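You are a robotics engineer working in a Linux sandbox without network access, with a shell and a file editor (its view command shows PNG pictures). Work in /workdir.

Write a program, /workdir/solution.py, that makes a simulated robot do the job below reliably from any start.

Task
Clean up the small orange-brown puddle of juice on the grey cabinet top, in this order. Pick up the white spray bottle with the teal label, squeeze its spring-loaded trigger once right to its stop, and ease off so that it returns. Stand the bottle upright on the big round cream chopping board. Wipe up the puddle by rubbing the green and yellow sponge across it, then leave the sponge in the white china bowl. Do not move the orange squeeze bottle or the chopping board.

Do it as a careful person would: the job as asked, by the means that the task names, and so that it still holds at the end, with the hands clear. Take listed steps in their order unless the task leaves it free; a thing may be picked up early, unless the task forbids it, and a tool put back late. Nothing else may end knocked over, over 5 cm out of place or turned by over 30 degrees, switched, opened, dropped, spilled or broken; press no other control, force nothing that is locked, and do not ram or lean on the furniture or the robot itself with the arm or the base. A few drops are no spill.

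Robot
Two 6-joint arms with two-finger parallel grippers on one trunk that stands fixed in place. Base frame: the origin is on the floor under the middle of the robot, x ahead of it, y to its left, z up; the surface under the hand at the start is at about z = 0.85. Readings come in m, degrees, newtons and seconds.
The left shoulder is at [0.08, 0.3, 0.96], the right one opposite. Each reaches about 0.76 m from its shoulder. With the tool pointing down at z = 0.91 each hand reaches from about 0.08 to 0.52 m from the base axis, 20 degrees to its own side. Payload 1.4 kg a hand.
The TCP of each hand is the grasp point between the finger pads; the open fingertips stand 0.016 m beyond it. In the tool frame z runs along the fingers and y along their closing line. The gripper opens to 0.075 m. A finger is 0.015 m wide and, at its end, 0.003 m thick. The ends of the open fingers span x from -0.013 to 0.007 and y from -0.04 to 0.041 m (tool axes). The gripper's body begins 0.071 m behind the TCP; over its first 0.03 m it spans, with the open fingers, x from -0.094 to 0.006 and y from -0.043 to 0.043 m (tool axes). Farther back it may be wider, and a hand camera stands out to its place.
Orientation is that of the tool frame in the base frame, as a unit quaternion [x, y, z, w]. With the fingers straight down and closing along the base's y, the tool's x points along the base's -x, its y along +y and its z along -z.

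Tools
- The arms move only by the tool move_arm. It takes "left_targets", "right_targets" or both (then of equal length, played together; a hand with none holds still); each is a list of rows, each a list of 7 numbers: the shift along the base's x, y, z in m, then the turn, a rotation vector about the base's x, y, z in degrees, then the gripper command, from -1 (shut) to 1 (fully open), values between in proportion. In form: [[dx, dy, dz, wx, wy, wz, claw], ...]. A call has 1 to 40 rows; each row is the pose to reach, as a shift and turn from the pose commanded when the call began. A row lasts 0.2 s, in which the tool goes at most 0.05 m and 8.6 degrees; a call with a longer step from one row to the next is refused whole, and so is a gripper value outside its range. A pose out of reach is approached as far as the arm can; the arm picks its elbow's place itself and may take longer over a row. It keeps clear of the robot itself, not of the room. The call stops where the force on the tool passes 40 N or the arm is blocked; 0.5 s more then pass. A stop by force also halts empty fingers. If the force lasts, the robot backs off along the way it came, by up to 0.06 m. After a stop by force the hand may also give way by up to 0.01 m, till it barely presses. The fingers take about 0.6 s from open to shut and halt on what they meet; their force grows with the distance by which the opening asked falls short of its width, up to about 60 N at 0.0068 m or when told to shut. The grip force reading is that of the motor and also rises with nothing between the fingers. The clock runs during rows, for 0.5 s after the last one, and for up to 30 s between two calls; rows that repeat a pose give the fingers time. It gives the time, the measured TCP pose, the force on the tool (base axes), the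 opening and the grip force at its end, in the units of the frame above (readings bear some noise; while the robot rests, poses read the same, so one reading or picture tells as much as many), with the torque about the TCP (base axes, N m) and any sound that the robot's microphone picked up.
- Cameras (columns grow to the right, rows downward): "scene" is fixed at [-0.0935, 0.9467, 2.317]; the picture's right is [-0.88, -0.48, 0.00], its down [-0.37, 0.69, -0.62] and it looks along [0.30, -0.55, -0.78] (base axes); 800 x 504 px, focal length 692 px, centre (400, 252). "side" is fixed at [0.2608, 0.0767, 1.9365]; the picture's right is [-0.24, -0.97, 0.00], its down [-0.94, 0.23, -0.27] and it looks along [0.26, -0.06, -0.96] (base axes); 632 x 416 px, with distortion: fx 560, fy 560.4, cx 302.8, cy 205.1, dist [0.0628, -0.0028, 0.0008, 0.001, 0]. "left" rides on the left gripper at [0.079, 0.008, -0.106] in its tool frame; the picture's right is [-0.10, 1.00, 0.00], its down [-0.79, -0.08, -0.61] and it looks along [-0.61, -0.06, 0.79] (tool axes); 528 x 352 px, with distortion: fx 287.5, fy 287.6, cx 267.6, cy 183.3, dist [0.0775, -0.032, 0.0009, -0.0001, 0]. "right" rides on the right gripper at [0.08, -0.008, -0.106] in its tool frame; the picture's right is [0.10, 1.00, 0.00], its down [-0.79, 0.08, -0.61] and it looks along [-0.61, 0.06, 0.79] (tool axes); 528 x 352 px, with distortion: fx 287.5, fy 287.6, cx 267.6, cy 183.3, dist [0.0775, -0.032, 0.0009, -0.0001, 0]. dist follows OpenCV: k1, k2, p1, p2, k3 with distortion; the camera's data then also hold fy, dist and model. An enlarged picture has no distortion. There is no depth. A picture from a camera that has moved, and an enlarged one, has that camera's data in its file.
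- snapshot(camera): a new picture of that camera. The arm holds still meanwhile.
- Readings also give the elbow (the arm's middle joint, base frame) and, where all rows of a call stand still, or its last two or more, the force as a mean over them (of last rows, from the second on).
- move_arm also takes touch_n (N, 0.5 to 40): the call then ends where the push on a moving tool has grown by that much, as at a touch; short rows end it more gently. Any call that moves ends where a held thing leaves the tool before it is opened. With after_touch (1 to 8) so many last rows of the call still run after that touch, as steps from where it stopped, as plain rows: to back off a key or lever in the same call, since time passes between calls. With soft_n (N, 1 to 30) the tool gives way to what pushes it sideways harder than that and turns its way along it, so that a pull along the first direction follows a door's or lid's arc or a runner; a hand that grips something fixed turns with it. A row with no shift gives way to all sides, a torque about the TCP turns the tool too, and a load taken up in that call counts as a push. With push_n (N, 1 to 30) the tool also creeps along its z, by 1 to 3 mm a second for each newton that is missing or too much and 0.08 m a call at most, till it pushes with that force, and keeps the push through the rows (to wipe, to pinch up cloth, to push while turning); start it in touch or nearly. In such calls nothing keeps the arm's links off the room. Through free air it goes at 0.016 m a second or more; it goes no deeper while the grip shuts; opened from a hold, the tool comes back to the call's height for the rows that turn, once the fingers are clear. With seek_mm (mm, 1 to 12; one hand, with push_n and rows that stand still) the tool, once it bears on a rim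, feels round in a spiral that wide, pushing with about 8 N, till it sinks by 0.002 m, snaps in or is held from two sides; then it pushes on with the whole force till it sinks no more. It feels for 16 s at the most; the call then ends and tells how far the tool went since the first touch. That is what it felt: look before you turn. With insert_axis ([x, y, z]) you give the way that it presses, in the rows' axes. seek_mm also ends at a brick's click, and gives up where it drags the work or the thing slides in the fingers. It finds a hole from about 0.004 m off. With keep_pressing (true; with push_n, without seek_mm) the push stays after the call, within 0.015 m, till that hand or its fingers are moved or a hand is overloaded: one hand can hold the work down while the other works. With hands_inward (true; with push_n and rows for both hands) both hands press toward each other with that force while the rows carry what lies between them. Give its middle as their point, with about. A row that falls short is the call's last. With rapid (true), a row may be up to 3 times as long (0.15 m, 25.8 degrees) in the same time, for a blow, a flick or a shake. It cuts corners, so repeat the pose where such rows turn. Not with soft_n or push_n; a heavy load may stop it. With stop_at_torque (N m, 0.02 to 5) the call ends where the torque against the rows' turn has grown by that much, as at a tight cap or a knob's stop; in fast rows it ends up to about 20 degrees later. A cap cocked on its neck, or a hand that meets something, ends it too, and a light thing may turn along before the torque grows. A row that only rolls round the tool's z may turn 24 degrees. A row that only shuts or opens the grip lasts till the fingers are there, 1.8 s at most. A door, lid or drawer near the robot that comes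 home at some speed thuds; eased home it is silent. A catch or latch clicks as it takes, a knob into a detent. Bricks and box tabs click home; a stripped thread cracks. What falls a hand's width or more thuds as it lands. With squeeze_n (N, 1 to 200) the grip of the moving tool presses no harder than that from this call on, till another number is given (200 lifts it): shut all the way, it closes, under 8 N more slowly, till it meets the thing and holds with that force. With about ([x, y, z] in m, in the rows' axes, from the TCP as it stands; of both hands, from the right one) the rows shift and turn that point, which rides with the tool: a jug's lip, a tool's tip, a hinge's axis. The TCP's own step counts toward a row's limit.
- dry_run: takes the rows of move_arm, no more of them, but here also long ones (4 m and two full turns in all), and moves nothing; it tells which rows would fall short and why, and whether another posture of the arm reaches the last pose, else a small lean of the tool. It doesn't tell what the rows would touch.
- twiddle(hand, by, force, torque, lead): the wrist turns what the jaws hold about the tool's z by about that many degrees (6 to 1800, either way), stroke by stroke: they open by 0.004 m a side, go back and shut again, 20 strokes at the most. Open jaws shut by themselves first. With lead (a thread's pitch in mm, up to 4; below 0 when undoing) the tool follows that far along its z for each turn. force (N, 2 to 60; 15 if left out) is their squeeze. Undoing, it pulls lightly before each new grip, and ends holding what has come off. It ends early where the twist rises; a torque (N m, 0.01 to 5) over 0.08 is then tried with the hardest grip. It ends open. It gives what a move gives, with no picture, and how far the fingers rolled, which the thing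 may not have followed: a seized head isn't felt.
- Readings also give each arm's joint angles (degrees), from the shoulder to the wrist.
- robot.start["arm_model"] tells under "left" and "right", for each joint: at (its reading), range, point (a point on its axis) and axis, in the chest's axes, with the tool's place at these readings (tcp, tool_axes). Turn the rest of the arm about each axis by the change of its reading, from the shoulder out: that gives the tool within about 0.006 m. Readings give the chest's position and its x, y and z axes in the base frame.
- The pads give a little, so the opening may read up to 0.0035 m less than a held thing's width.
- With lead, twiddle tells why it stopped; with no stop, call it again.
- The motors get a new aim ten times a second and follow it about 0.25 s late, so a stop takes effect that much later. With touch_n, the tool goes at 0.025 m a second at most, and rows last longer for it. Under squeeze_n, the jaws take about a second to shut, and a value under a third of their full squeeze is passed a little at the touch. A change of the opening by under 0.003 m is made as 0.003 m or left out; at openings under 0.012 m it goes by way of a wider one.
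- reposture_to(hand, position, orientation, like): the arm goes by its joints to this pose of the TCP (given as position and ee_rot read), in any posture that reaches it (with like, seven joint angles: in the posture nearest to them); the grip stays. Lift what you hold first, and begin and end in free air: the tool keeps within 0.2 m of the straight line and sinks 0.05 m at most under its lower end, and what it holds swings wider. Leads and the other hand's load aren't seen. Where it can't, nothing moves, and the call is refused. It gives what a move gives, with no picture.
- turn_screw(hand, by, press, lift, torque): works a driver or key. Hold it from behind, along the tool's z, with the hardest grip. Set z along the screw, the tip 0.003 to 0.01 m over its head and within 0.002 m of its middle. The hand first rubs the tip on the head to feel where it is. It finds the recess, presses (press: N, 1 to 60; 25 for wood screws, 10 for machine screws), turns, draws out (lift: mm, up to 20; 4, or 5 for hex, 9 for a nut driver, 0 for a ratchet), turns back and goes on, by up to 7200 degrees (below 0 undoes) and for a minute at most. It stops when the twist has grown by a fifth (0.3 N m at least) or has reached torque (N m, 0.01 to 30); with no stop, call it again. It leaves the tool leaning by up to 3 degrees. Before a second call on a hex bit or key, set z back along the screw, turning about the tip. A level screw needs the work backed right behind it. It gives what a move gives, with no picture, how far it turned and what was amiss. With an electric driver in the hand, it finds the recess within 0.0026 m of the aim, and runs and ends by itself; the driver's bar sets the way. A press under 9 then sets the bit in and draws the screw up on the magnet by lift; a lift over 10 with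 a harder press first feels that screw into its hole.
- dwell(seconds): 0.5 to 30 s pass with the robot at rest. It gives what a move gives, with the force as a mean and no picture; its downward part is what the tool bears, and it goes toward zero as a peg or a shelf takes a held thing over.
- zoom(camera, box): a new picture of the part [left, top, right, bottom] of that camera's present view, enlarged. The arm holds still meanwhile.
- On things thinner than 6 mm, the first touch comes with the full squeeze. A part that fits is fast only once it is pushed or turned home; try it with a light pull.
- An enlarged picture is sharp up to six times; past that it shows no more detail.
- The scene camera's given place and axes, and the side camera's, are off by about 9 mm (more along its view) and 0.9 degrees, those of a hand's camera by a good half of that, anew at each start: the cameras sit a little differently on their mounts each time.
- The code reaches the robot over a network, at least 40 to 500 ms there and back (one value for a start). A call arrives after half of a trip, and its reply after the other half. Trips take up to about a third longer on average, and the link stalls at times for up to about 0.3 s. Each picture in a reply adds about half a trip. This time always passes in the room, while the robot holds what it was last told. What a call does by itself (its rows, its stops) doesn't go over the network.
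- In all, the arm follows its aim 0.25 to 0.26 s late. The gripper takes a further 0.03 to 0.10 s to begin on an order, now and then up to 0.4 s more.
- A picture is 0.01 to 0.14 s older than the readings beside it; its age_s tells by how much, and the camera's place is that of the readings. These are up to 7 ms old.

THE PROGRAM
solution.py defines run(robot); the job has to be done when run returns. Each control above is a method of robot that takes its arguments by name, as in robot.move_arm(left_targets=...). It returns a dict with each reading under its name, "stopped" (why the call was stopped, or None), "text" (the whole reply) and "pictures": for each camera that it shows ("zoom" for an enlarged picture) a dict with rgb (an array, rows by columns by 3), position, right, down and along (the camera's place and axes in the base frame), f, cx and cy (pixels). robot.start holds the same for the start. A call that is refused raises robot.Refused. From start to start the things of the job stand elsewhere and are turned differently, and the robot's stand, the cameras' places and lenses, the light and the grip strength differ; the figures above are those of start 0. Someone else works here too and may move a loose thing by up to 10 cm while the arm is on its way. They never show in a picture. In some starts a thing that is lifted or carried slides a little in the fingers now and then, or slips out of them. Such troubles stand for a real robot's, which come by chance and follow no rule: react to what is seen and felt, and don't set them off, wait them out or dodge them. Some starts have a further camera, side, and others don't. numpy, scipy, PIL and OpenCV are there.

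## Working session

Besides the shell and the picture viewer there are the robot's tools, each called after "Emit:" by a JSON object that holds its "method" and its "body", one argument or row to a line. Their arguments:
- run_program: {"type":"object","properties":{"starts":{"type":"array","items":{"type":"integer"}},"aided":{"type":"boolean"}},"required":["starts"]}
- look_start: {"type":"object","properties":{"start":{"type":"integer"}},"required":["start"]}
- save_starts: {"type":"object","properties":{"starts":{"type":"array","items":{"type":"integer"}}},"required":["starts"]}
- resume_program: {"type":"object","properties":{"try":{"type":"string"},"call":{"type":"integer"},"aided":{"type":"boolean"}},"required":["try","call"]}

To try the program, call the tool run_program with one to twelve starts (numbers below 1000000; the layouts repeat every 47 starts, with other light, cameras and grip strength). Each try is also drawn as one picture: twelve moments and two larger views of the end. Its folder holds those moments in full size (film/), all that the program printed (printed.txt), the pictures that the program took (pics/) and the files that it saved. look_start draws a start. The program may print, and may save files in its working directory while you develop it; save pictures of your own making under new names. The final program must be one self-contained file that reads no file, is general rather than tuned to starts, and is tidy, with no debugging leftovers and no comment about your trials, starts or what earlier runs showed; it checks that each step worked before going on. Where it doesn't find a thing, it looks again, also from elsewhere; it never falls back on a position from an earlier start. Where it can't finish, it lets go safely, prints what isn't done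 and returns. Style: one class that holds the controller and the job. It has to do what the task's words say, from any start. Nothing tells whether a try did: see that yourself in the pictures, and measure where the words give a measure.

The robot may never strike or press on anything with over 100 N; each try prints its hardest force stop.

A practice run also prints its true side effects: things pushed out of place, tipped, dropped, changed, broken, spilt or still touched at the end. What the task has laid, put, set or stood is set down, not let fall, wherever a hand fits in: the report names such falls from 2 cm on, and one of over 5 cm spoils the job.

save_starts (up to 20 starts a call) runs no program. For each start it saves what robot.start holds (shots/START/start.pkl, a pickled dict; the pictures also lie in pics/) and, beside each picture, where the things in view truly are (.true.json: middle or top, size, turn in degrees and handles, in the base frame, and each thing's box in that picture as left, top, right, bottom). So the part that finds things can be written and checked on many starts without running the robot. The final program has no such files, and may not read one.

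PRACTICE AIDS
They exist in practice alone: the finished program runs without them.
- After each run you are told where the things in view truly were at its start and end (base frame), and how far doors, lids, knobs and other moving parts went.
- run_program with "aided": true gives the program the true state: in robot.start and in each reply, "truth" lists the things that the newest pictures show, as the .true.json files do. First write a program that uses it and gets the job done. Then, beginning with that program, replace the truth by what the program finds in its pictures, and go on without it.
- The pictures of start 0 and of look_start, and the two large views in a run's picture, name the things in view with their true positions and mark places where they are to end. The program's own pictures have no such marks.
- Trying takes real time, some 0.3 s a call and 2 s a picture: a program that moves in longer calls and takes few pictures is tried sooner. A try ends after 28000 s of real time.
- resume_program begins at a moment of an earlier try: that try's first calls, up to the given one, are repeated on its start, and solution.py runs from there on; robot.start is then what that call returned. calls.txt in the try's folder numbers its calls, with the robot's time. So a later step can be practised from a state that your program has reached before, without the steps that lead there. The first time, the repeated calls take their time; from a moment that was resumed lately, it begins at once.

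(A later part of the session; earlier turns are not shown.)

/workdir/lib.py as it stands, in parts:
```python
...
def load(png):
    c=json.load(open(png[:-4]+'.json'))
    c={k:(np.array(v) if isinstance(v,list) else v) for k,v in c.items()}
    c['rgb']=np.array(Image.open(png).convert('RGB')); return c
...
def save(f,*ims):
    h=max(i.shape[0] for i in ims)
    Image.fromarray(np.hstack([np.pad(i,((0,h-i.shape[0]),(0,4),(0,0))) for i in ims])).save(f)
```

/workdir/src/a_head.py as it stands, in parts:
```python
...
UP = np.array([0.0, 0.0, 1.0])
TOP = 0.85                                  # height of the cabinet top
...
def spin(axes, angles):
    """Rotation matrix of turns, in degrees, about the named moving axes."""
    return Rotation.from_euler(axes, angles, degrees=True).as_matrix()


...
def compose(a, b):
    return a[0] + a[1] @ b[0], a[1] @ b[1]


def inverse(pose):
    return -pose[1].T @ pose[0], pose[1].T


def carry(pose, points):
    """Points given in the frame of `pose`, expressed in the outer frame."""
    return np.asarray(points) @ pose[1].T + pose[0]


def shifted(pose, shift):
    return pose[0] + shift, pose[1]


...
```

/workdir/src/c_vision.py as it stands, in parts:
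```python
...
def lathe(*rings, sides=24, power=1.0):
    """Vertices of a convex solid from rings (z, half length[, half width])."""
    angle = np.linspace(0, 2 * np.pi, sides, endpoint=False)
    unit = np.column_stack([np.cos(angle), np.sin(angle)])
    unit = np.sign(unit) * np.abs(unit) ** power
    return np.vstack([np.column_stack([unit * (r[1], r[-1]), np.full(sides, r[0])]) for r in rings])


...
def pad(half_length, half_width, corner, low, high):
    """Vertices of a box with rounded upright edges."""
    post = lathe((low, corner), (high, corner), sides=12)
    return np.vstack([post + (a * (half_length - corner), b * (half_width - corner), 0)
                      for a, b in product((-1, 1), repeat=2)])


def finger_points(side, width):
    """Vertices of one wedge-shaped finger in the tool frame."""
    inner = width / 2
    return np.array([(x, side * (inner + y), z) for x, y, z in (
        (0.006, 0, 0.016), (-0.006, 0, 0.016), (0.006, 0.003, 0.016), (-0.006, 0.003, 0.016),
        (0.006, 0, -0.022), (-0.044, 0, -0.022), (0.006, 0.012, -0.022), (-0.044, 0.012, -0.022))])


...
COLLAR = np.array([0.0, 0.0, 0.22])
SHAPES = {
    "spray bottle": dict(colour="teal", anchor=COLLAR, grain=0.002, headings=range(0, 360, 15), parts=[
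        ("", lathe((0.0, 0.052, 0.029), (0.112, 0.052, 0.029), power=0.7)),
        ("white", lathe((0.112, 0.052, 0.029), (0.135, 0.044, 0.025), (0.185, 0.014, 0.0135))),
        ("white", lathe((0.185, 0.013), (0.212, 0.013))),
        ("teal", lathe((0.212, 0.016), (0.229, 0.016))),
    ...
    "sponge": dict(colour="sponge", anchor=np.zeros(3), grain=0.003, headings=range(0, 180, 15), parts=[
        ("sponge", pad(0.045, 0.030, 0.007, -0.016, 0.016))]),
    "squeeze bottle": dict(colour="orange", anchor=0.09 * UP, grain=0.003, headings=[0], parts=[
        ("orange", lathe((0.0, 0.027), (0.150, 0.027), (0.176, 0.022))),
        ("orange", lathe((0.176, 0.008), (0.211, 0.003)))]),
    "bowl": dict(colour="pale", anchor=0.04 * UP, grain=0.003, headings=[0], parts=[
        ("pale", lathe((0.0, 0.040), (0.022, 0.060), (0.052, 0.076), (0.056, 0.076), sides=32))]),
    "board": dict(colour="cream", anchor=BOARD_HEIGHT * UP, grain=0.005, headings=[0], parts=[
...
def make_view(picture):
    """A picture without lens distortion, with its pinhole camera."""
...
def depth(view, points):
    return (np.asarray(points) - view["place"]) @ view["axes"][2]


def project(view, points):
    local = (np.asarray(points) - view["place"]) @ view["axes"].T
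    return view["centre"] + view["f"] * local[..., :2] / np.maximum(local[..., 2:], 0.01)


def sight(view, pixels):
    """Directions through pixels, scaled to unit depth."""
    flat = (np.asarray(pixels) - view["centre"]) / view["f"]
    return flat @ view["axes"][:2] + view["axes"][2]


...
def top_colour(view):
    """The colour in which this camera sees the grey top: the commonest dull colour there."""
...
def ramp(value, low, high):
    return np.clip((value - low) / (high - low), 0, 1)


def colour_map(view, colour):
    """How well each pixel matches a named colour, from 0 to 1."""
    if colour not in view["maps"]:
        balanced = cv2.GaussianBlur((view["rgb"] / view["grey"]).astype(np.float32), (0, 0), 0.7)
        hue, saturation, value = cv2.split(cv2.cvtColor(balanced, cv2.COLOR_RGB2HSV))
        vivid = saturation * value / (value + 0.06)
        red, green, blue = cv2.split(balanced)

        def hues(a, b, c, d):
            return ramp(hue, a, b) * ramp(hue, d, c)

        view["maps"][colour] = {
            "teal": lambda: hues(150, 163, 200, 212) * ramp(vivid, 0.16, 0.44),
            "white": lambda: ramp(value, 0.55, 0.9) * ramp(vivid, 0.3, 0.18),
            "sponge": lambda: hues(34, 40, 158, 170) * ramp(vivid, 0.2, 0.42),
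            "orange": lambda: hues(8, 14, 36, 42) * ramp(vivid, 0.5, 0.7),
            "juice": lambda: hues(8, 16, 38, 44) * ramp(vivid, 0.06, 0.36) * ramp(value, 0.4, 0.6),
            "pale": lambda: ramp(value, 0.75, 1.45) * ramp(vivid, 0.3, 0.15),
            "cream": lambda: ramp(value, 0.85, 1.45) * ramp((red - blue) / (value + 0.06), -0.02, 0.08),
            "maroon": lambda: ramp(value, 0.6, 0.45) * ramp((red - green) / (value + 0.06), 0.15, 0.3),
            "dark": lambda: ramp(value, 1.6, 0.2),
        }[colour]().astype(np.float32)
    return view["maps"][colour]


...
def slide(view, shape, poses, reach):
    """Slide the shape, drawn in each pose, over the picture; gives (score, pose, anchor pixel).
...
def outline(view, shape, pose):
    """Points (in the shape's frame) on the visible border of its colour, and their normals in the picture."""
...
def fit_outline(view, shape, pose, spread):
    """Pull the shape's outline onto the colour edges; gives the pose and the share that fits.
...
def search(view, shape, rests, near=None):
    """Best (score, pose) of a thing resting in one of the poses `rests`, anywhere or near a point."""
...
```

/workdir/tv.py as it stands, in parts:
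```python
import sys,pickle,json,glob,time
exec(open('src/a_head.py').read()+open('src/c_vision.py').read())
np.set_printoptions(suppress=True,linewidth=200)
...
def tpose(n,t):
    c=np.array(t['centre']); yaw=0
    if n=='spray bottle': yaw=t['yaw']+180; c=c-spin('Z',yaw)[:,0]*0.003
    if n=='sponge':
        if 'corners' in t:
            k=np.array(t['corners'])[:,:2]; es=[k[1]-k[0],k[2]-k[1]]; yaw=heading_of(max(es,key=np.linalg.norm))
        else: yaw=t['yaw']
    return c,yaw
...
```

```bash
cd /workdir; cat > t2.py <<'E'
from tv import *
from lib import load,save
def crop(im,v,pose,sh,r,size=420):
    a=carry(pose,sh['anchor']); u=project(v,a); h=r*v['f']/depth(v,a); k=size/2/h
    M=np.array([[k,0,size/2-k*u[0]],[0,k,size/2-k*u[1]]]); out=cv2.warpAffine(im,M,(size,size),flags=cv2.INTER_CUBIC)
    for c in set(c for c,_ in sh['parts']):
        p,_=outline(v,dict(sh,colour=c),pose)
        for w in project(v,carry(pose,p)): cv2.circle(out,tuple(np.round(M@np.r_[w,1]).astype(int).tolist()),0,(255,0,255) if c==sh['colour'] else (255,0,0),-1)
    return out
if __name__=='__main__':
  rows=[];rows2=[]
  for f,cam,n,r in (('004_start1/pics/015_zoom','scene','squeeze bottle',.12),('003_start3/pics/001_zoom','scene','bowl',.1),('006_start1/pics/034_zoom','scene','bowl',.1),('009_start1/pics/000_side','side','bowl',.1),('004_start1/pics/015_zoom','scene','sponge',.07)):
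    v=make_view(load(f'runs/{f}.png')); v['grey']=top_colour(make_view(load(f'runs/{f.split("/")[0]}/pics/000_{cam}.png'))); sh=SHAPES[n]
    sc,pose=search(v,sh,[(UP*(TOP+(0.016 if n=='sponge' else 0)),np.eye(3))]); print(n,sc,pose[0])
    rows.append(crop(v['rgb'],v,pose,sh,r,380)); rows2.append(crop(np.dstack([(colour_map(v,sh['colour'])*255).astype(np.uint8)]*3),v,pose,sh,r,380))
  save('v/a.png',np.vstack([np.hstack(rows),np.hstack(rows2)]))
E
python3 t2.py
```

```text
squeeze bottle 0.7422005738785018 [ 0.58144577 -0.41208406  0.84999998]
bowl 0.46911945742132377 [ 0.69570459 -0.31548666  0.85      ]
bowl 0.409515448978969 [ 0.7404807  -0.38987928  0.84999999]
bowl 0.5794226680046473 [ 0.71475754 -0.37672198  0.85000001]
sponge 0.7154873083837284 [ 0.57342622 -0.25980715  0.86599999]
```

View /workdir/v/a.png

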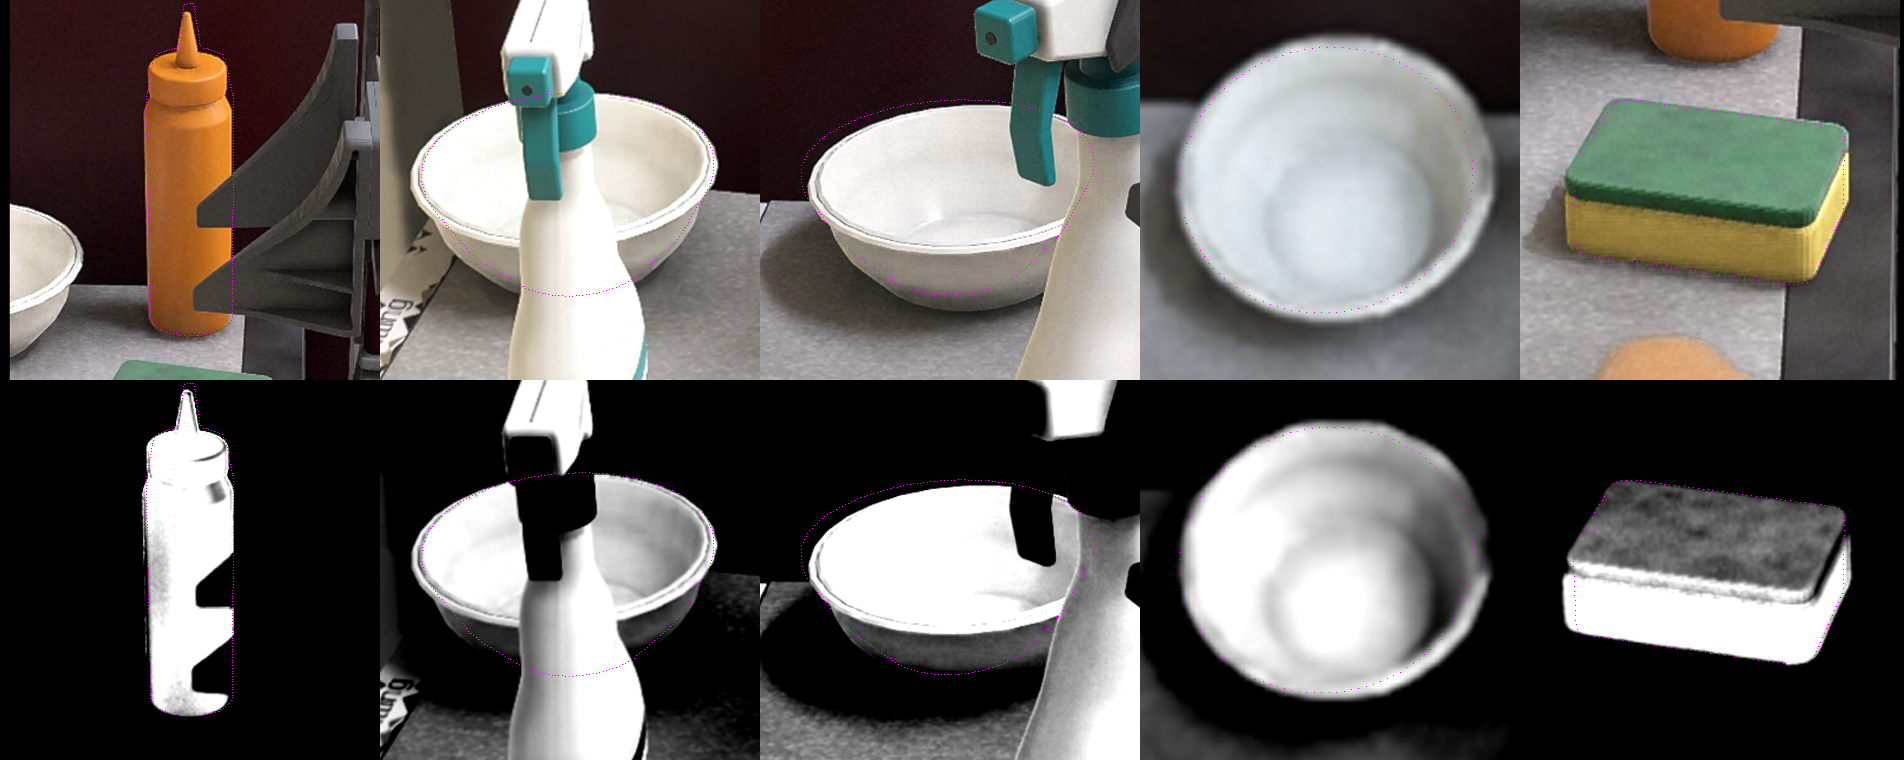

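```bash
cd /workdir; python3 - <<'E'
s=open('src/c_vision.py').read()
s=s.replace('''anchor=0.04 * UP, grain=0.003, headings=[0], parts=[
        ("pale", lathe((0.0, 0.040), (0.022, 0.060), (0.052, 0.076), (0.056, 0.076), sides=32))]),''','''anchor=0.055 * UP, grain=0.004, headings=[0], parts=[
        ("pale", lathe((0.051, 0.079), (0.056, 0.079), sides=32))]),''')
s=s.replace('pad(0.045, 0.030, 0.007, -0.016, 0.016)','pad(0.046, 0.031, 0.007, -0.015, 0.015)')
s=s.replace('(0.0, 0.027), (0.150, 0.027), (0.176, 0.022)','(0.003, 0.026), (0.150, 0.026), (0.176, 0.022)')
s=s.replace('''hues(34, 40, 158, 170) * ramp(vivid, 0.2, 0.42),''','''np.maximum(hues(34, 40, 100, 110) * ramp(vivid, 0.2, 0.45),
                                         hues(70, 90, 158, 170) * ramp(vivid, 0.1, 0.32)),''')
open('src/c_vision.py','w').write(s)
E
cat > t3.py <<'E'
from t2 import *
FING=dict(colour='dark',anchor=np.array([0,0,0.01]),grain=0.0015,parts=[('dark',finger_points(s,OPEN)) for s in (-1,1)])
def recs(run):
    r=json.load(open(f'runs/{run}/rec.json')); f=sorted(x for x in glob.glob(f'runs/{run}/pics/*.png') if '/000_' not in x); return dict(zip([x.split('/')[-1][:-4] for x in f],r))
rows=[]
for run,n,what in (('005_start1','007_right','f'),('009_start1','005_left','f'),('006_start1','028_left','b'),('006_start1','033_left','b'),('006_start1','040_left','b'),('005_start1','012_right','b')):
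    R=recs(run); 
    if n not in R: n=list(R)[0]
    r=R[n]; h=r['cam']; v=make_view(load(f'runs/{run}/pics/{n}.png'))
    tool=np.array(r['now'][h+'_position']),Rotation.from_quat(r['now'][h+'_ee_rot']).as_matrix()
    if what=='f':
        p,a=fit_outline(v,FING,tool,[.004]*3+[.4]*3); d=compose(inverse(tool),p); print(n,a,d[0]*1000,Rotation.from_matrix(d[1]).as_rotvec(degrees=True))
        rows.append(crop(v['rgb'],v,p,dict(FING,anchor=np.array([-.01,0,0])),.065,600))
    else:
        sh=SHAPES['spray bottle']; c,yaw=tpose('spray bottle',r['truth']['spray bottle']); p0=(c-0.135*UP,spin('Z',yaw))
        sc,_,px=slide(v,sh,[p0],0.03)[0]; a=carry(p0,COLLAR); p=shifted(p0,v['place']+sight(v,px)*depth(v,a)-a)
        p,ag=fit_outline(v,sh,p,[.02]*3+[3,3,6]); print(n,sc,ag,p0[1].T@(carry(p,COLLAR)-a)*1000,Rotation.from_matrix(p0[1].T@p[1]).as_rotvec(degrees=True))
        rows.append(crop(v['rgb'],v,p,dict(sh,anchor=COLLAR+[.01,0,.01]),.055,600))
save('v/a.png',np.vstack([np.hstack(rows[:3]),np.hstack(rows[3:])]))
E
python3 t3.py
```

```text
007_right 0.46407185628742514 [-0.91097709  0.57839149 -3.84532401] [-0.09614674 -0.04845864  0.09666855]
004_left 0.4264264264264264 [-1.39586597 -5.52332029  0.86804055] [0.00243729 0.01874906 0.0347501 ]
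028_left 0.5243884325027466 0.6547085201793722 [ -0.92440707  -4.7083696  -17.27626457] [-0.07955425  2.24075429  3.32219139]
033_left 0.5298632383346558 0.6613756613756614 [  1.28406509  -4.30786821 -16.40581545] [1.99345191 0.49722358 0.82394583]
040_left 0.3944803774356842 0.6629213483146067 [  1.9987597   -4.84449874 -12.91445222] [1.49299769 2.61663814 2.65548913]
012_right 0.6079388856887817 0.9090909090909091 [8.12971549 6.74741105 6.67979434] [0.4286677  0.98205692 0.07913817]
```

View /workdir/v/a.png

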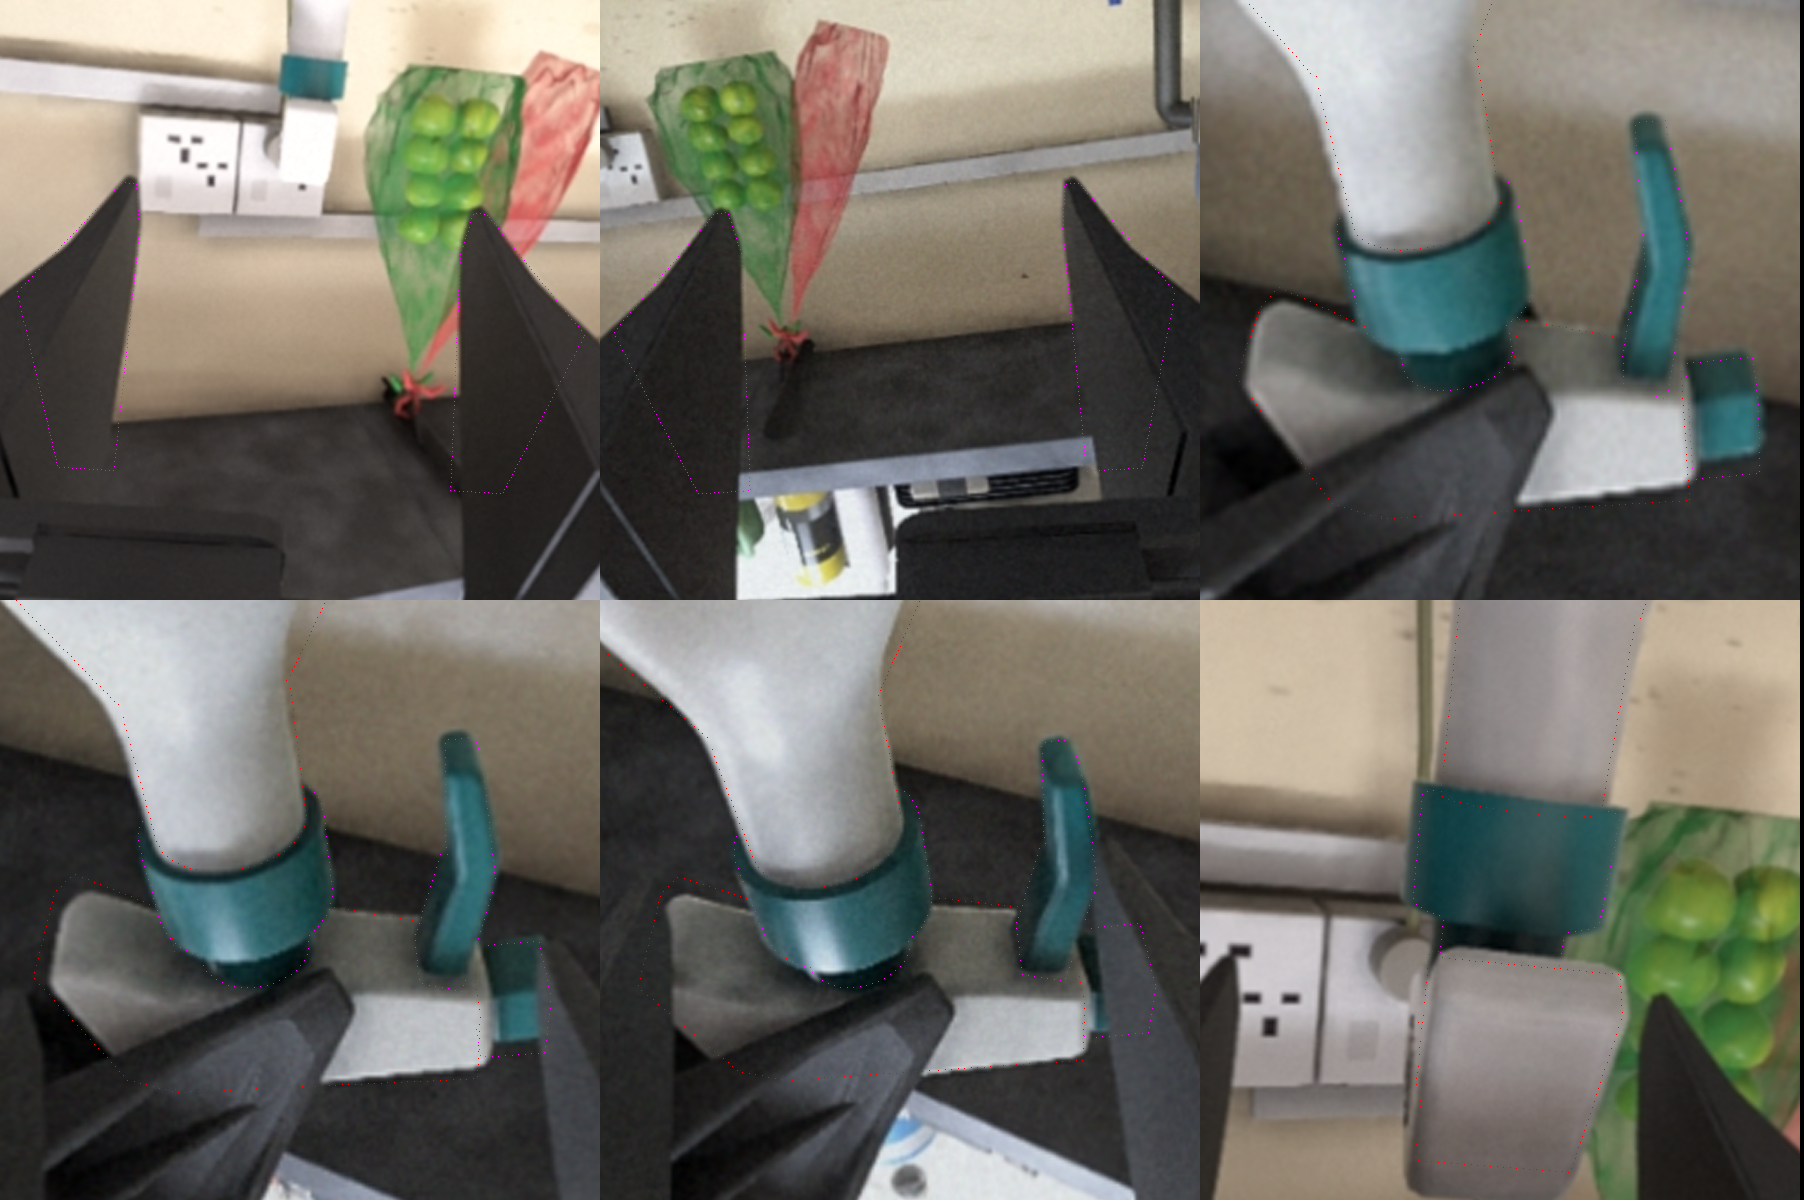

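```bash
cd /workdir && ls && cat src/a_head.py && cat src/c_vision.py
```

```text
core0.py
exp.py
lib.py
mont.py
pics
runs
shots
solution.py
src
start0
summ.py
t1.py
t2.py
t3.py
tv.py
v
"""Squeeze a spray bottle, stand it on a board, wipe up a puddle and put the sponge in a bowl.

Lengths are in metres and forces in newtons. A pose is a pair (position, rotation matrix).
The fixed cameras give the layout; every grasp is then guided by the camera on that hand.
"""
from itertools import product

import cv2
import numpy as np
from scipy.ndimage import map_coordinates
from scipy.spatial.transform import Rotation

HANDS = ("left", "right")
UP = np.array([0.0, 0.0, 1.0])
TOP = 0.85                                  # height of the cabinet top
AREA = ((0.34, 0.90), (-0.50, 0.50))        # the part of it in front of the robot
OPEN = 0.075                                # widest opening of a gripper
BOARD_RADIUS, BOARD_HEIGHT = 0.178, 0.016


# ---------------------------------------------------------------- poses

def spin(axes, angles):
    """Rotation matrix of turns, in degrees, about the named moving axes."""
    return Rotation.from_euler(axes, angles, degrees=True).as_matrix()


def pointing(heading, pitch, lean=0.0):
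    """Tool orientation that faces `heading`, dips by `pitch` and leans sideways by `lean`."""
    return spin("ZXY", [heading, lean, 90.0 + pitch])


def compose(a, b):
    return a[0] + a[1] @ b[0], a[1] @ b[1]


def inverse(pose):
    return -pose[1].T @ pose[0], pose[1].T


def carry(pose, points):
    """Points given in the frame of `pose`, expressed in the outer frame."""
    return np.asarray(points) @ pose[1].T + pose[0]


def shifted(pose, shift):
    return pose[0] + shift, pose[1]


def backed(pose, distance):
    return shifted(pose, -distance * pose[1][:, 2])


def heading_of(vector):
    return np.degrees(np.arctan2(vector[1], vector[0]))


def tilt_of(pose):
    return np.degrees(np.arccos(np.clip(pose[1][2, 2], -1, 1)))


def apart(a, b):
    """Distance and angle (degrees) between two poses."""
    cosine = (np.trace(a[1] @ b[1].T) - 1) / 2
    return np.linalg.norm(a[0] - b[0]), np.degrees(np.arccos(np.clip(cosine, -1, 1)))


def between(a, b, step, turn):
    """Poses on the straight way from a to b, at most `step` and `turn` degrees apart."""
    distance, angle = apart(a, b)
    count = int(max(1, np.ceil(distance / step), np.ceil(angle / turn)))
    share = np.arange(1, count + 1)[:, None] / count
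    swing = Rotation.from_matrix(b[1] @ a[1].T).as_rotvec()
    return list(zip(a[0] + share * (b[0] - a[0]), Rotation.from_rotvec(share * swing).as_matrix() @ a[1]))


# ---------------------------------------------------------------- shapes of the things

def lathe(*rings, sides=24, power=1.0):
    """Vertices of a convex solid from rings (z, half length[, half width])."""
    angle = np.linspace(0, 2 * np.pi, sides, endpoint=False)
    unit = np.column_stack([np.cos(angle), np.sin(angle)])
    unit = np.sign(unit) * np.abs(unit) ** power
    return np.vstack([np.column_stack([unit * (r[1], r[-1]), np.full(sides, r[0])]) for r in rings])


def slab(profile, half_width):
    """Vertices of a convex solid from its outline (x, z)."""
    return np.array([(x, y, z) for x, z in profile for y in (-half_width, half_width)])


def pad(half_length, half_width, corner, low, high):
    """Vertices of a box with rounded upright edges."""
    post = lathe((low, corner), (high, corner), sides=12)
    return np.vstack([post + (a * (half_length - corner), b * (half_width - corner), 0)
                      for a, b in product((-1, 1), repeat=2)])


def finger_points(side, width):
    """Vertices of one wedge-shaped finger in the tool frame."""
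    inner = width / 2
    return np.array([(x, side * (inner + y), z) for x, y, z in (
        (0.006, 0, 0.016), (-0.006, 0, 0.016), (0.006, 0.003, 0.016), (-0.006, 0.003, 0.016),
        (0.006, 0, -0.022), (-0.044, 0, -0.022), (0.006, 0.012, -0.022), (-0.044, 0.012, -0.022))])


# Each shape lists convex parts with their colours, the colour whose outline is fitted,
# the point by which it is placed in a picture and the size of a pixel while searching.
COLLAR = np.array([0.0, 0.0, 0.22])
SHAPES = {
    "spray bottle": dict(colour="teal", anchor=COLLAR, grain=0.002, headings=range(0, 360, 15), parts=[
        ("", lathe((0.0, 0.052, 0.029), (0.112, 0.052, 0.029), power=0.7)),
        ("white", lathe((0.112, 0.052, 0.029), (0.135, 0.044, 0.025), (0.185, 0.014, 0.0135))),
        ("white", lathe((0.185, 0.013), (0.212, 0.013))),
        ("teal", lathe((0.212, 0.016), (0.229, 0.016))),
        ("teal", lathe((0.229, 0.0105), (0.241, 0.0105))),
        ("white", slab([(-0.018, 0.240), (0.011, 0.241), (0.011, 0.269), (-0.020, 0.268)], 0.012)),
        ("white", slab([(0.011, 0.241), (0.042, 0.251), (0.042, 0.270), (0.011, 0.269)], 0.012)),
        ("white", slab([(-0.018, 0.240), (-0.020, 0.268), (-0.029, 0.263), (-0.039, 0.233),
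                        (-0.034, 0.229)], 0.012)),
        ("teal", slab([(0.043, 0.252), (0.056, 0.252), (0.056, 0.268), (0.043, 0.268)], 0.008)),
        ("teal", slab([(0.031, 0.247), (0.039, 0.250), (0.0445, 0.224), (0.037, 0.224)], 0.0065)),
        ("teal", slab([(0.037, 0.224), (0.0445, 0.224), (0.042, 0.204), (0.037, 0.204)], 0.0065))]),
    "sponge": dict(colour="sponge", anchor=np.zeros(3), grain=0.003, headings=range(0, 180, 15), parts=[
        ("sponge", pad(0.046, 0.031, 0.007, -0.015, 0.015))]),
    "squeeze bottle": dict(colour="orange", anchor=0.09 * UP, grain=0.003, headings=[0], parts=[
        ("orange", lathe((0.003, 0.026), (0.150, 0.026), (0.176, 0.022))),
        ("orange", lathe((0.176, 0.008), (0.211, 0.003)))]),
    "bowl": dict(colour="pale", anchor=0.055 * UP, grain=0.004, headings=[0], parts=[
        ("pale", lathe((0.051, 0.079), (0.056, 0.079), sides=32))]),
    "board": dict(colour="cream", anchor=BOARD_HEIGHT * UP, grain=0.005, headings=[0], parts=[
        ("cream", lathe((0.010, BOARD_RADIUS), (BOARD_HEIGHT, BOARD_RADIUS), sides=48))]),
}


# ---------------------------------------------------------------- pictures

def make_view(picture):
    """A picture without lens distortion, with its pinhole camera."""
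    rgb, f = np.ascontiguousarray(picture["rgb"]), float(picture["f"])
    centre = np.array([picture["cx"], picture["cy"]]) - 0.5
    if picture.get("dist") is not None:
        lens = np.array([[f, 0, centre[0]], [0, picture.get("fy", f), centre[1]], [0, 0, 1]])
        square = np.array([[f, 0, centre[0]], [0, f, centre[1]], [0, 0, 1]])
        rgb = cv2.undistort(rgb, lens, np.asarray(picture["dist"], float), None, square)
    return dict(rgb=rgb, f=f, centre=centre, place=np.array(picture["position"], float),
                axes=np.array([picture["right"], picture["down"], picture["along"]], float),
                grey=np.full(3, 140.0), screens=(np.zeros((0, 3)), np.zeros(0)), maps={})


def depth(view, points):
    return (np.asarray(points) - view["place"]) @ view["axes"][2]


def project(view, points):
    local = (np.asarray(points) - view["place"]) @ view["axes"].T
    return view["centre"] + view["f"] * local[..., :2] / np.maximum(local[..., 2:], 0.01)


def sight(view, pixels):
    """Directions through pixels, scaled to unit depth."""
    flat = (np.asarray(pixels) - view["centre"]) / view["f"]
    return flat @ view["axes"][:2] + view["axes"][2]


def on_level(view, pixels, height):
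    rays = sight(view, pixels)
    return view["place"] + rays * (height - view["place"][2]) / np.minimum(rays[..., 2:], -1e-3)


def in_picture(view, pixels, border=0):
    return np.all((pixels >= border) & (pixels <= np.array(view["rgb"].shape[1::-1]) - 1 - border), axis=-1)


def sample(image, pixels, order=1):
    return map_coordinates(image, [pixels[..., 1], pixels[..., 0]], order=order, mode="nearest")


def surface_grid(xs, ys, step):
    x, y = np.meshgrid(np.arange(*xs, step), np.arange(*ys, step), indexing="ij")
    return np.stack([x, y, np.full_like(x, TOP)], axis=-1)


def top_colour(view):
    """The colour in which this camera sees the grey top: the commonest dull colour there."""
    pixels = project(view, surface_grid((0.52, 0.74), (-0.30, 0.05), 0.004)).reshape(-1, 2)
    pixels = pixels[in_picture(view, pixels)].astype(int)
    colours = cv2.blur(view["rgb"], (3, 3))[pixels[:, 1], pixels[:, 0]].astype(float)
    colours = colours[(np.ptp(colours, axis=1) < 0.3 * colours.max(axis=1)) & (colours.mean(axis=1) > 70)]
    if len(colours) < 100:
        return view["grey"]
    level = np.log(colours.mean(axis=1))
    near = np.abs(level - np.percentile(level, np.arange(20, 66, 3))[:, None]) < 0.07
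    return colours[near[near.sum(axis=1).argmax()]].mean(axis=0)


def ramp(value, low, high):
    return np.clip((value - low) / (high - low), 0, 1)


def colour_map(view, colour):
    """How well each pixel matches a named colour, from 0 to 1."""
    if colour not in view["maps"]:
        balanced = cv2.GaussianBlur((view["rgb"] / view["grey"]).astype(np.float32), (0, 0), 0.7)
        hue, saturation, value = cv2.split(cv2.cvtColor(balanced, cv2.COLOR_RGB2HSV))
        vivid = saturation * value / (value + 0.06)
        red, green, blue = cv2.split(balanced)

        def hues(a, b, c, d):
            return ramp(hue, a, b) * ramp(hue, d, c)

        view["maps"][colour] = {
            "teal": lambda: hues(150, 163, 200, 212) * ramp(vivid, 0.16, 0.44),
            "white": lambda: ramp(value, 0.55, 0.9) * ramp(vivid, 0.3, 0.18),
            "sponge": lambda: np.maximum(hues(34, 40, 100, 110) * ramp(vivid, 0.2, 0.45),
                                         hues(70, 90, 158, 170) * ramp(vivid, 0.1, 0.32)),
            "orange": lambda: hues(8, 14, 36, 42) * ramp(vivid, 0.5, 0.7),
            "juice": lambda: hues(8, 16, 38, 44) * ramp(vivid, 0.06, 0.36) * ramp(value, 0.4, 0.6),
            "pale": lambda: ramp(value, 0.75, 1.45) * ramp(vivid, 0.3, 0.15),
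            "cream": lambda: ramp(value, 0.85, 1.45) * ramp((red - blue) / (value + 0.06), -0.02, 0.08),
            "maroon": lambda: ramp(value, 0.6, 0.45) * ramp((red - green) / (value + 0.06), 0.15, 0.3),
            "dark": lambda: ramp(value, 1.6, 0.2),
        }[colour]().astype(np.float32)
    return view["maps"][colour]


def hidden_map(view, distance):
    """Pixels behind which things at this depth are covered by the robot or by other things."""
    hidden = np.zeros(view["rgb"].shape[:2], np.uint8)
    centres, radii = view["screens"]
    for pixel, z, radius in zip(project(view, centres), depth(view, centres), radii):
        if 3 * radius < z < distance and np.abs(pixel).max() < 1e4:
            cv2.circle(hidden, (int(pixel[0]), int(pixel[1])), int(view["f"] * radius / z), 1, -1)
    return hidden


def paint(view, parts, pose, size, corner=0.0, scale=1.0):
    """Picture that holds the number (from 1) of the foremost part in each pixel."""
    image = np.zeros(size, np.uint8)
    solids = [carry(pose, points) for _, points in parts]
    for index in np.argsort([-np.linalg.norm(solid.mean(axis=0) - view["place"]) for solid in solids]):
        pixels = np.clip((project(view, solids[index]) - corner) * scale, -4000, 4000)
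        cv2.fillConvexPoly(image, cv2.convexHull(np.round(pixels * 8).astype(np.int32)), int(index) + 1, shift=3)
    return image


def slide(view, shape, poses, reach):
    """Slide the shape, drawn in each pose, over the picture; gives (score, pose, anchor pixel).

    All poses share the place of the anchor. The score is 1 for a perfect match.
    """
    anchor = carry(poses[0], shape["anchor"])
    middle, distance = project(view, anchor), depth(view, anchor)
    if distance < 0.05:
        return []
    colours = np.array([""] + [colour for colour, _ in shape["parts"]])
    extent = max(np.linalg.norm(points - shape["anchor"], axis=1).max()
                 for colour, points in shape["parts"] if colour == shape["colour"])
    half, slack = int(1.25 * extent / shape["grain"]) + 5, int(reach / shape["grain"])
    scale = distance / view["f"] / shape["grain"]
    steps = np.arange(-half - slack, half + slack + 1) / scale
    pixels = middle + np.stack(np.meshgrid(steps, steps), axis=-1)
    seen = in_picture(view, pixels).astype(np.float32)
    main = sample(colour_map(view, shape["colour"]), pixels) * seen
    if main.sum() < 20:
        return []
    seen *= 1 - sample(hidden_map(view, distance), pixels, 0) * (main < 0.5)
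    white = sample(colour_map(view, "white"), pixels) * seen

    def mean_under(image, mask):
        mask = mask.astype(np.float32)
        known = cv2.matchTemplate(seen, mask, cv2.TM_CCORR)
        return cv2.matchTemplate(image * seen, mask, cv2.TM_CCORR) / (0.8 * known + 0.2 * mask.sum() + 1)

    found = []
    for pose in poses:
        drawn = paint(view, shape["parts"], pose, (2 * half + 1,) * 2, middle - half / scale, scale)
        inside = (colours == shape["colour"])[drawn].astype(np.uint8)
        around = cv2.dilate(inside, np.ones((9, 9), np.uint8)) - inside
        score = mean_under(main, inside) + mean_under(1 - main, around) - 1
        if "white" in colours:
            score -= 0.5 * mean_under(1 - white, (colours == "white")[drawn])
        row, column = np.unravel_index(score.argmax(), score.shape)
        found.append((float(score[row, column]), pose, middle + (np.array([column, row]) - slack) / scale))
    return found


def outline(view, shape, pose):
    """Points (in the shape's frame) on the visible border of its colour, and their normals in the picture."""
    points, normals, owners = [], [], []
    for index, (colour, vertices) in enumerate(shape["parts"]):
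        if colour != shape["colour"]:
            continue
        pixels = project(view, carry(pose, vertices))
        hull = cv2.convexHull(pixels.astype(np.float32), returnPoints=False)[:, 0]
        following = np.roll(hull, -1)
        edges = pixels[following] - pixels[hull]
        lengths = np.linalg.norm(edges, axis=1) + 1e-9
        ends = np.cumsum(lengths)
        spacing = max(1.5, 0.6 * shape["grain"] * view["f"] / depth(view, carry(pose, shape["anchor"])))
        along = np.arange(spacing / 2, ends[-1], spacing)
        edge = np.searchsorted(ends, along)
        share = ((ends[edge] - along) / lengths[edge])[:, None]
        points.append(share * vertices[hull[edge]] + (1 - share) * vertices[following[edge]])
        normals.append(edges[edge][:, ::-1] * (1, -1) / lengths[edge, None])
        owners.append(np.full(len(edge), index + 1))
    points, normals, owners = np.vstack(points), np.vstack(normals), np.concatenate(owners)
    pixels = project(view, carry(pose, points))
    drawn = paint(view, shape["parts"], pose, view["rgb"].shape[:2])
    same = np.array([False] + [colour == shape["colour"] for colour, _ in shape["parts"]])
    keep = (in_picture(view, pixels, 3) & (sample(drawn, pixels - 1.5 * normals, 0) == owners)
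            & ~same[sample(drawn, pixels + 2.5 * normals, 0)])
    return points[keep], normals[keep]


def fit_outline(view, shape, pose, spread):
    """Pull the shape's outline onto the colour edges; gives the pose and the share that fits.

    `spread` tells how far the pose may be off: along x, y, z, then about them in degrees.
    """
    image, anchor = colour_map(view, shape["colour"]), shape["anchor"]
    spread = np.r_[spread[:3], np.radians(spread[3:])]
    hidden = hidden_map(view, depth(view, carry(pose, anchor)))
    total, agreed = np.zeros(6), 0.0
    for reach in (4, 3, 2, 1.5, 1, 1, 0.75):
        middle = carry(pose, anchor)
        if depth(view, middle) < 0.05:
            return pose, 0.0
        unit = max(2.0, shape["grain"] * view["f"] / depth(view, middle))
        points, normals = outline(view, shape, pose)
        points = carry(pose, points)
        pixels = project(view, points)
        free = sample(hidden, pixels, 0) == 0
        points, normals, pixels = points[free], normals[free], pixels[free]
        if len(points) < 12:
            return pose, 0.0
        offsets = np.linspace(-1, 1, 33) * (reach + 0.5) * unit
        profile = sample(image, pixels[:, None] + offsets[:, None] * normals[:, None])
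        span = max(1, round(0.4 * unit / (offsets[1] - offsets[0])))
        offsets = offsets[span:-span]
        drop = np.maximum(profile[:, :-2 * span] - profile[:, 2 * span:], 0)
        peak = (drop * (1 - 0.4 * np.abs(offsets) / offsets[-1])).argmax(axis=1)
        mass = drop ** 2 * (np.abs(np.arange(len(offsets)) - peak[:, None]) <= 2 * span)
        miss = mass @ offsets / (mass.sum(axis=1) + 1e-9)
        strength = ramp(drop.max(axis=1), 0.06, 0.3)
        weight = strength / (1 + (miss / (0.4 * reach * unit)) ** 2) ** 2 / (0.6 * unit) ** 2
        moves = [np.broadcast_to(axis, points.shape) for axis in np.eye(3)]
        moves += [np.cross(axis, points - middle) for axis in np.eye(3)]
        slope = np.column_stack([((project(view, points + 1e-5 * move) - pixels) * normals).sum(axis=1) / 1e-5
                                 for move in moves])
        change = np.linalg.solve(slope.T * weight @ slope + np.diag(spread ** -2.0),
                                 slope.T @ (weight * miss) - total / spread ** 2)
        total += change
        turned = Rotation.from_rotvec(change[3:]).as_matrix() @ pose[1]
        pose = middle + change[:3] - turned @ anchor, turned
        agreed = float(np.mean((strength > 0.3) & (np.abs(miss) < 0.5 * unit)))
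    return pose, agreed


def search(view, shape, rests, near=None):
    """Best (score, pose) of a thing resting in one of the poses `rests`, anywhere or near a point."""
    spots = surface_grid(*AREA, 0.14).reshape(-1, 3) + (0.07, 0.01, 0) if near is None else [near]
    guesses = []
    for rest, spot in product(rests, spots):
        anchor = np.r_[spot[:2], carry(rest, shape["anchor"])[2]]
        turns = [spin("Z", heading) @ rest[1] for heading in shape["headings"]]
        poses = [(anchor - turn @ shape["anchor"], turn) for turn in turns]
        for score, pose, pixel in slide(view, shape, poses, 0.1 if near is None else 0.03):
            place = on_level(view, pixel, anchor[2])
            if all(low < value < high for value, (low, high) in zip(place, AREA)):
                guesses.append((score, shifted(pose, place - anchor)))
    best, tried = (0.0, None), []
    for _, guess in sorted(guesses, key=lambda item: -item[0])[:40]:
        if len(tried) == 5 or any(np.all(np.less(apart(guess, other), (0.02, 25))) for other in tried):
            continue
        tried.append(guess)
        pose, agreed = fit_outline(view, shape, guess, [0.02, 0.02, 1e-5, 0.01, 0.01, 20])
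        for score, _, _ in slide(view, shape, [pose], 0.0):
            if (score + agreed) / 2 > best[0]:
                best = (score + agreed) / 2, pose
    return best
```

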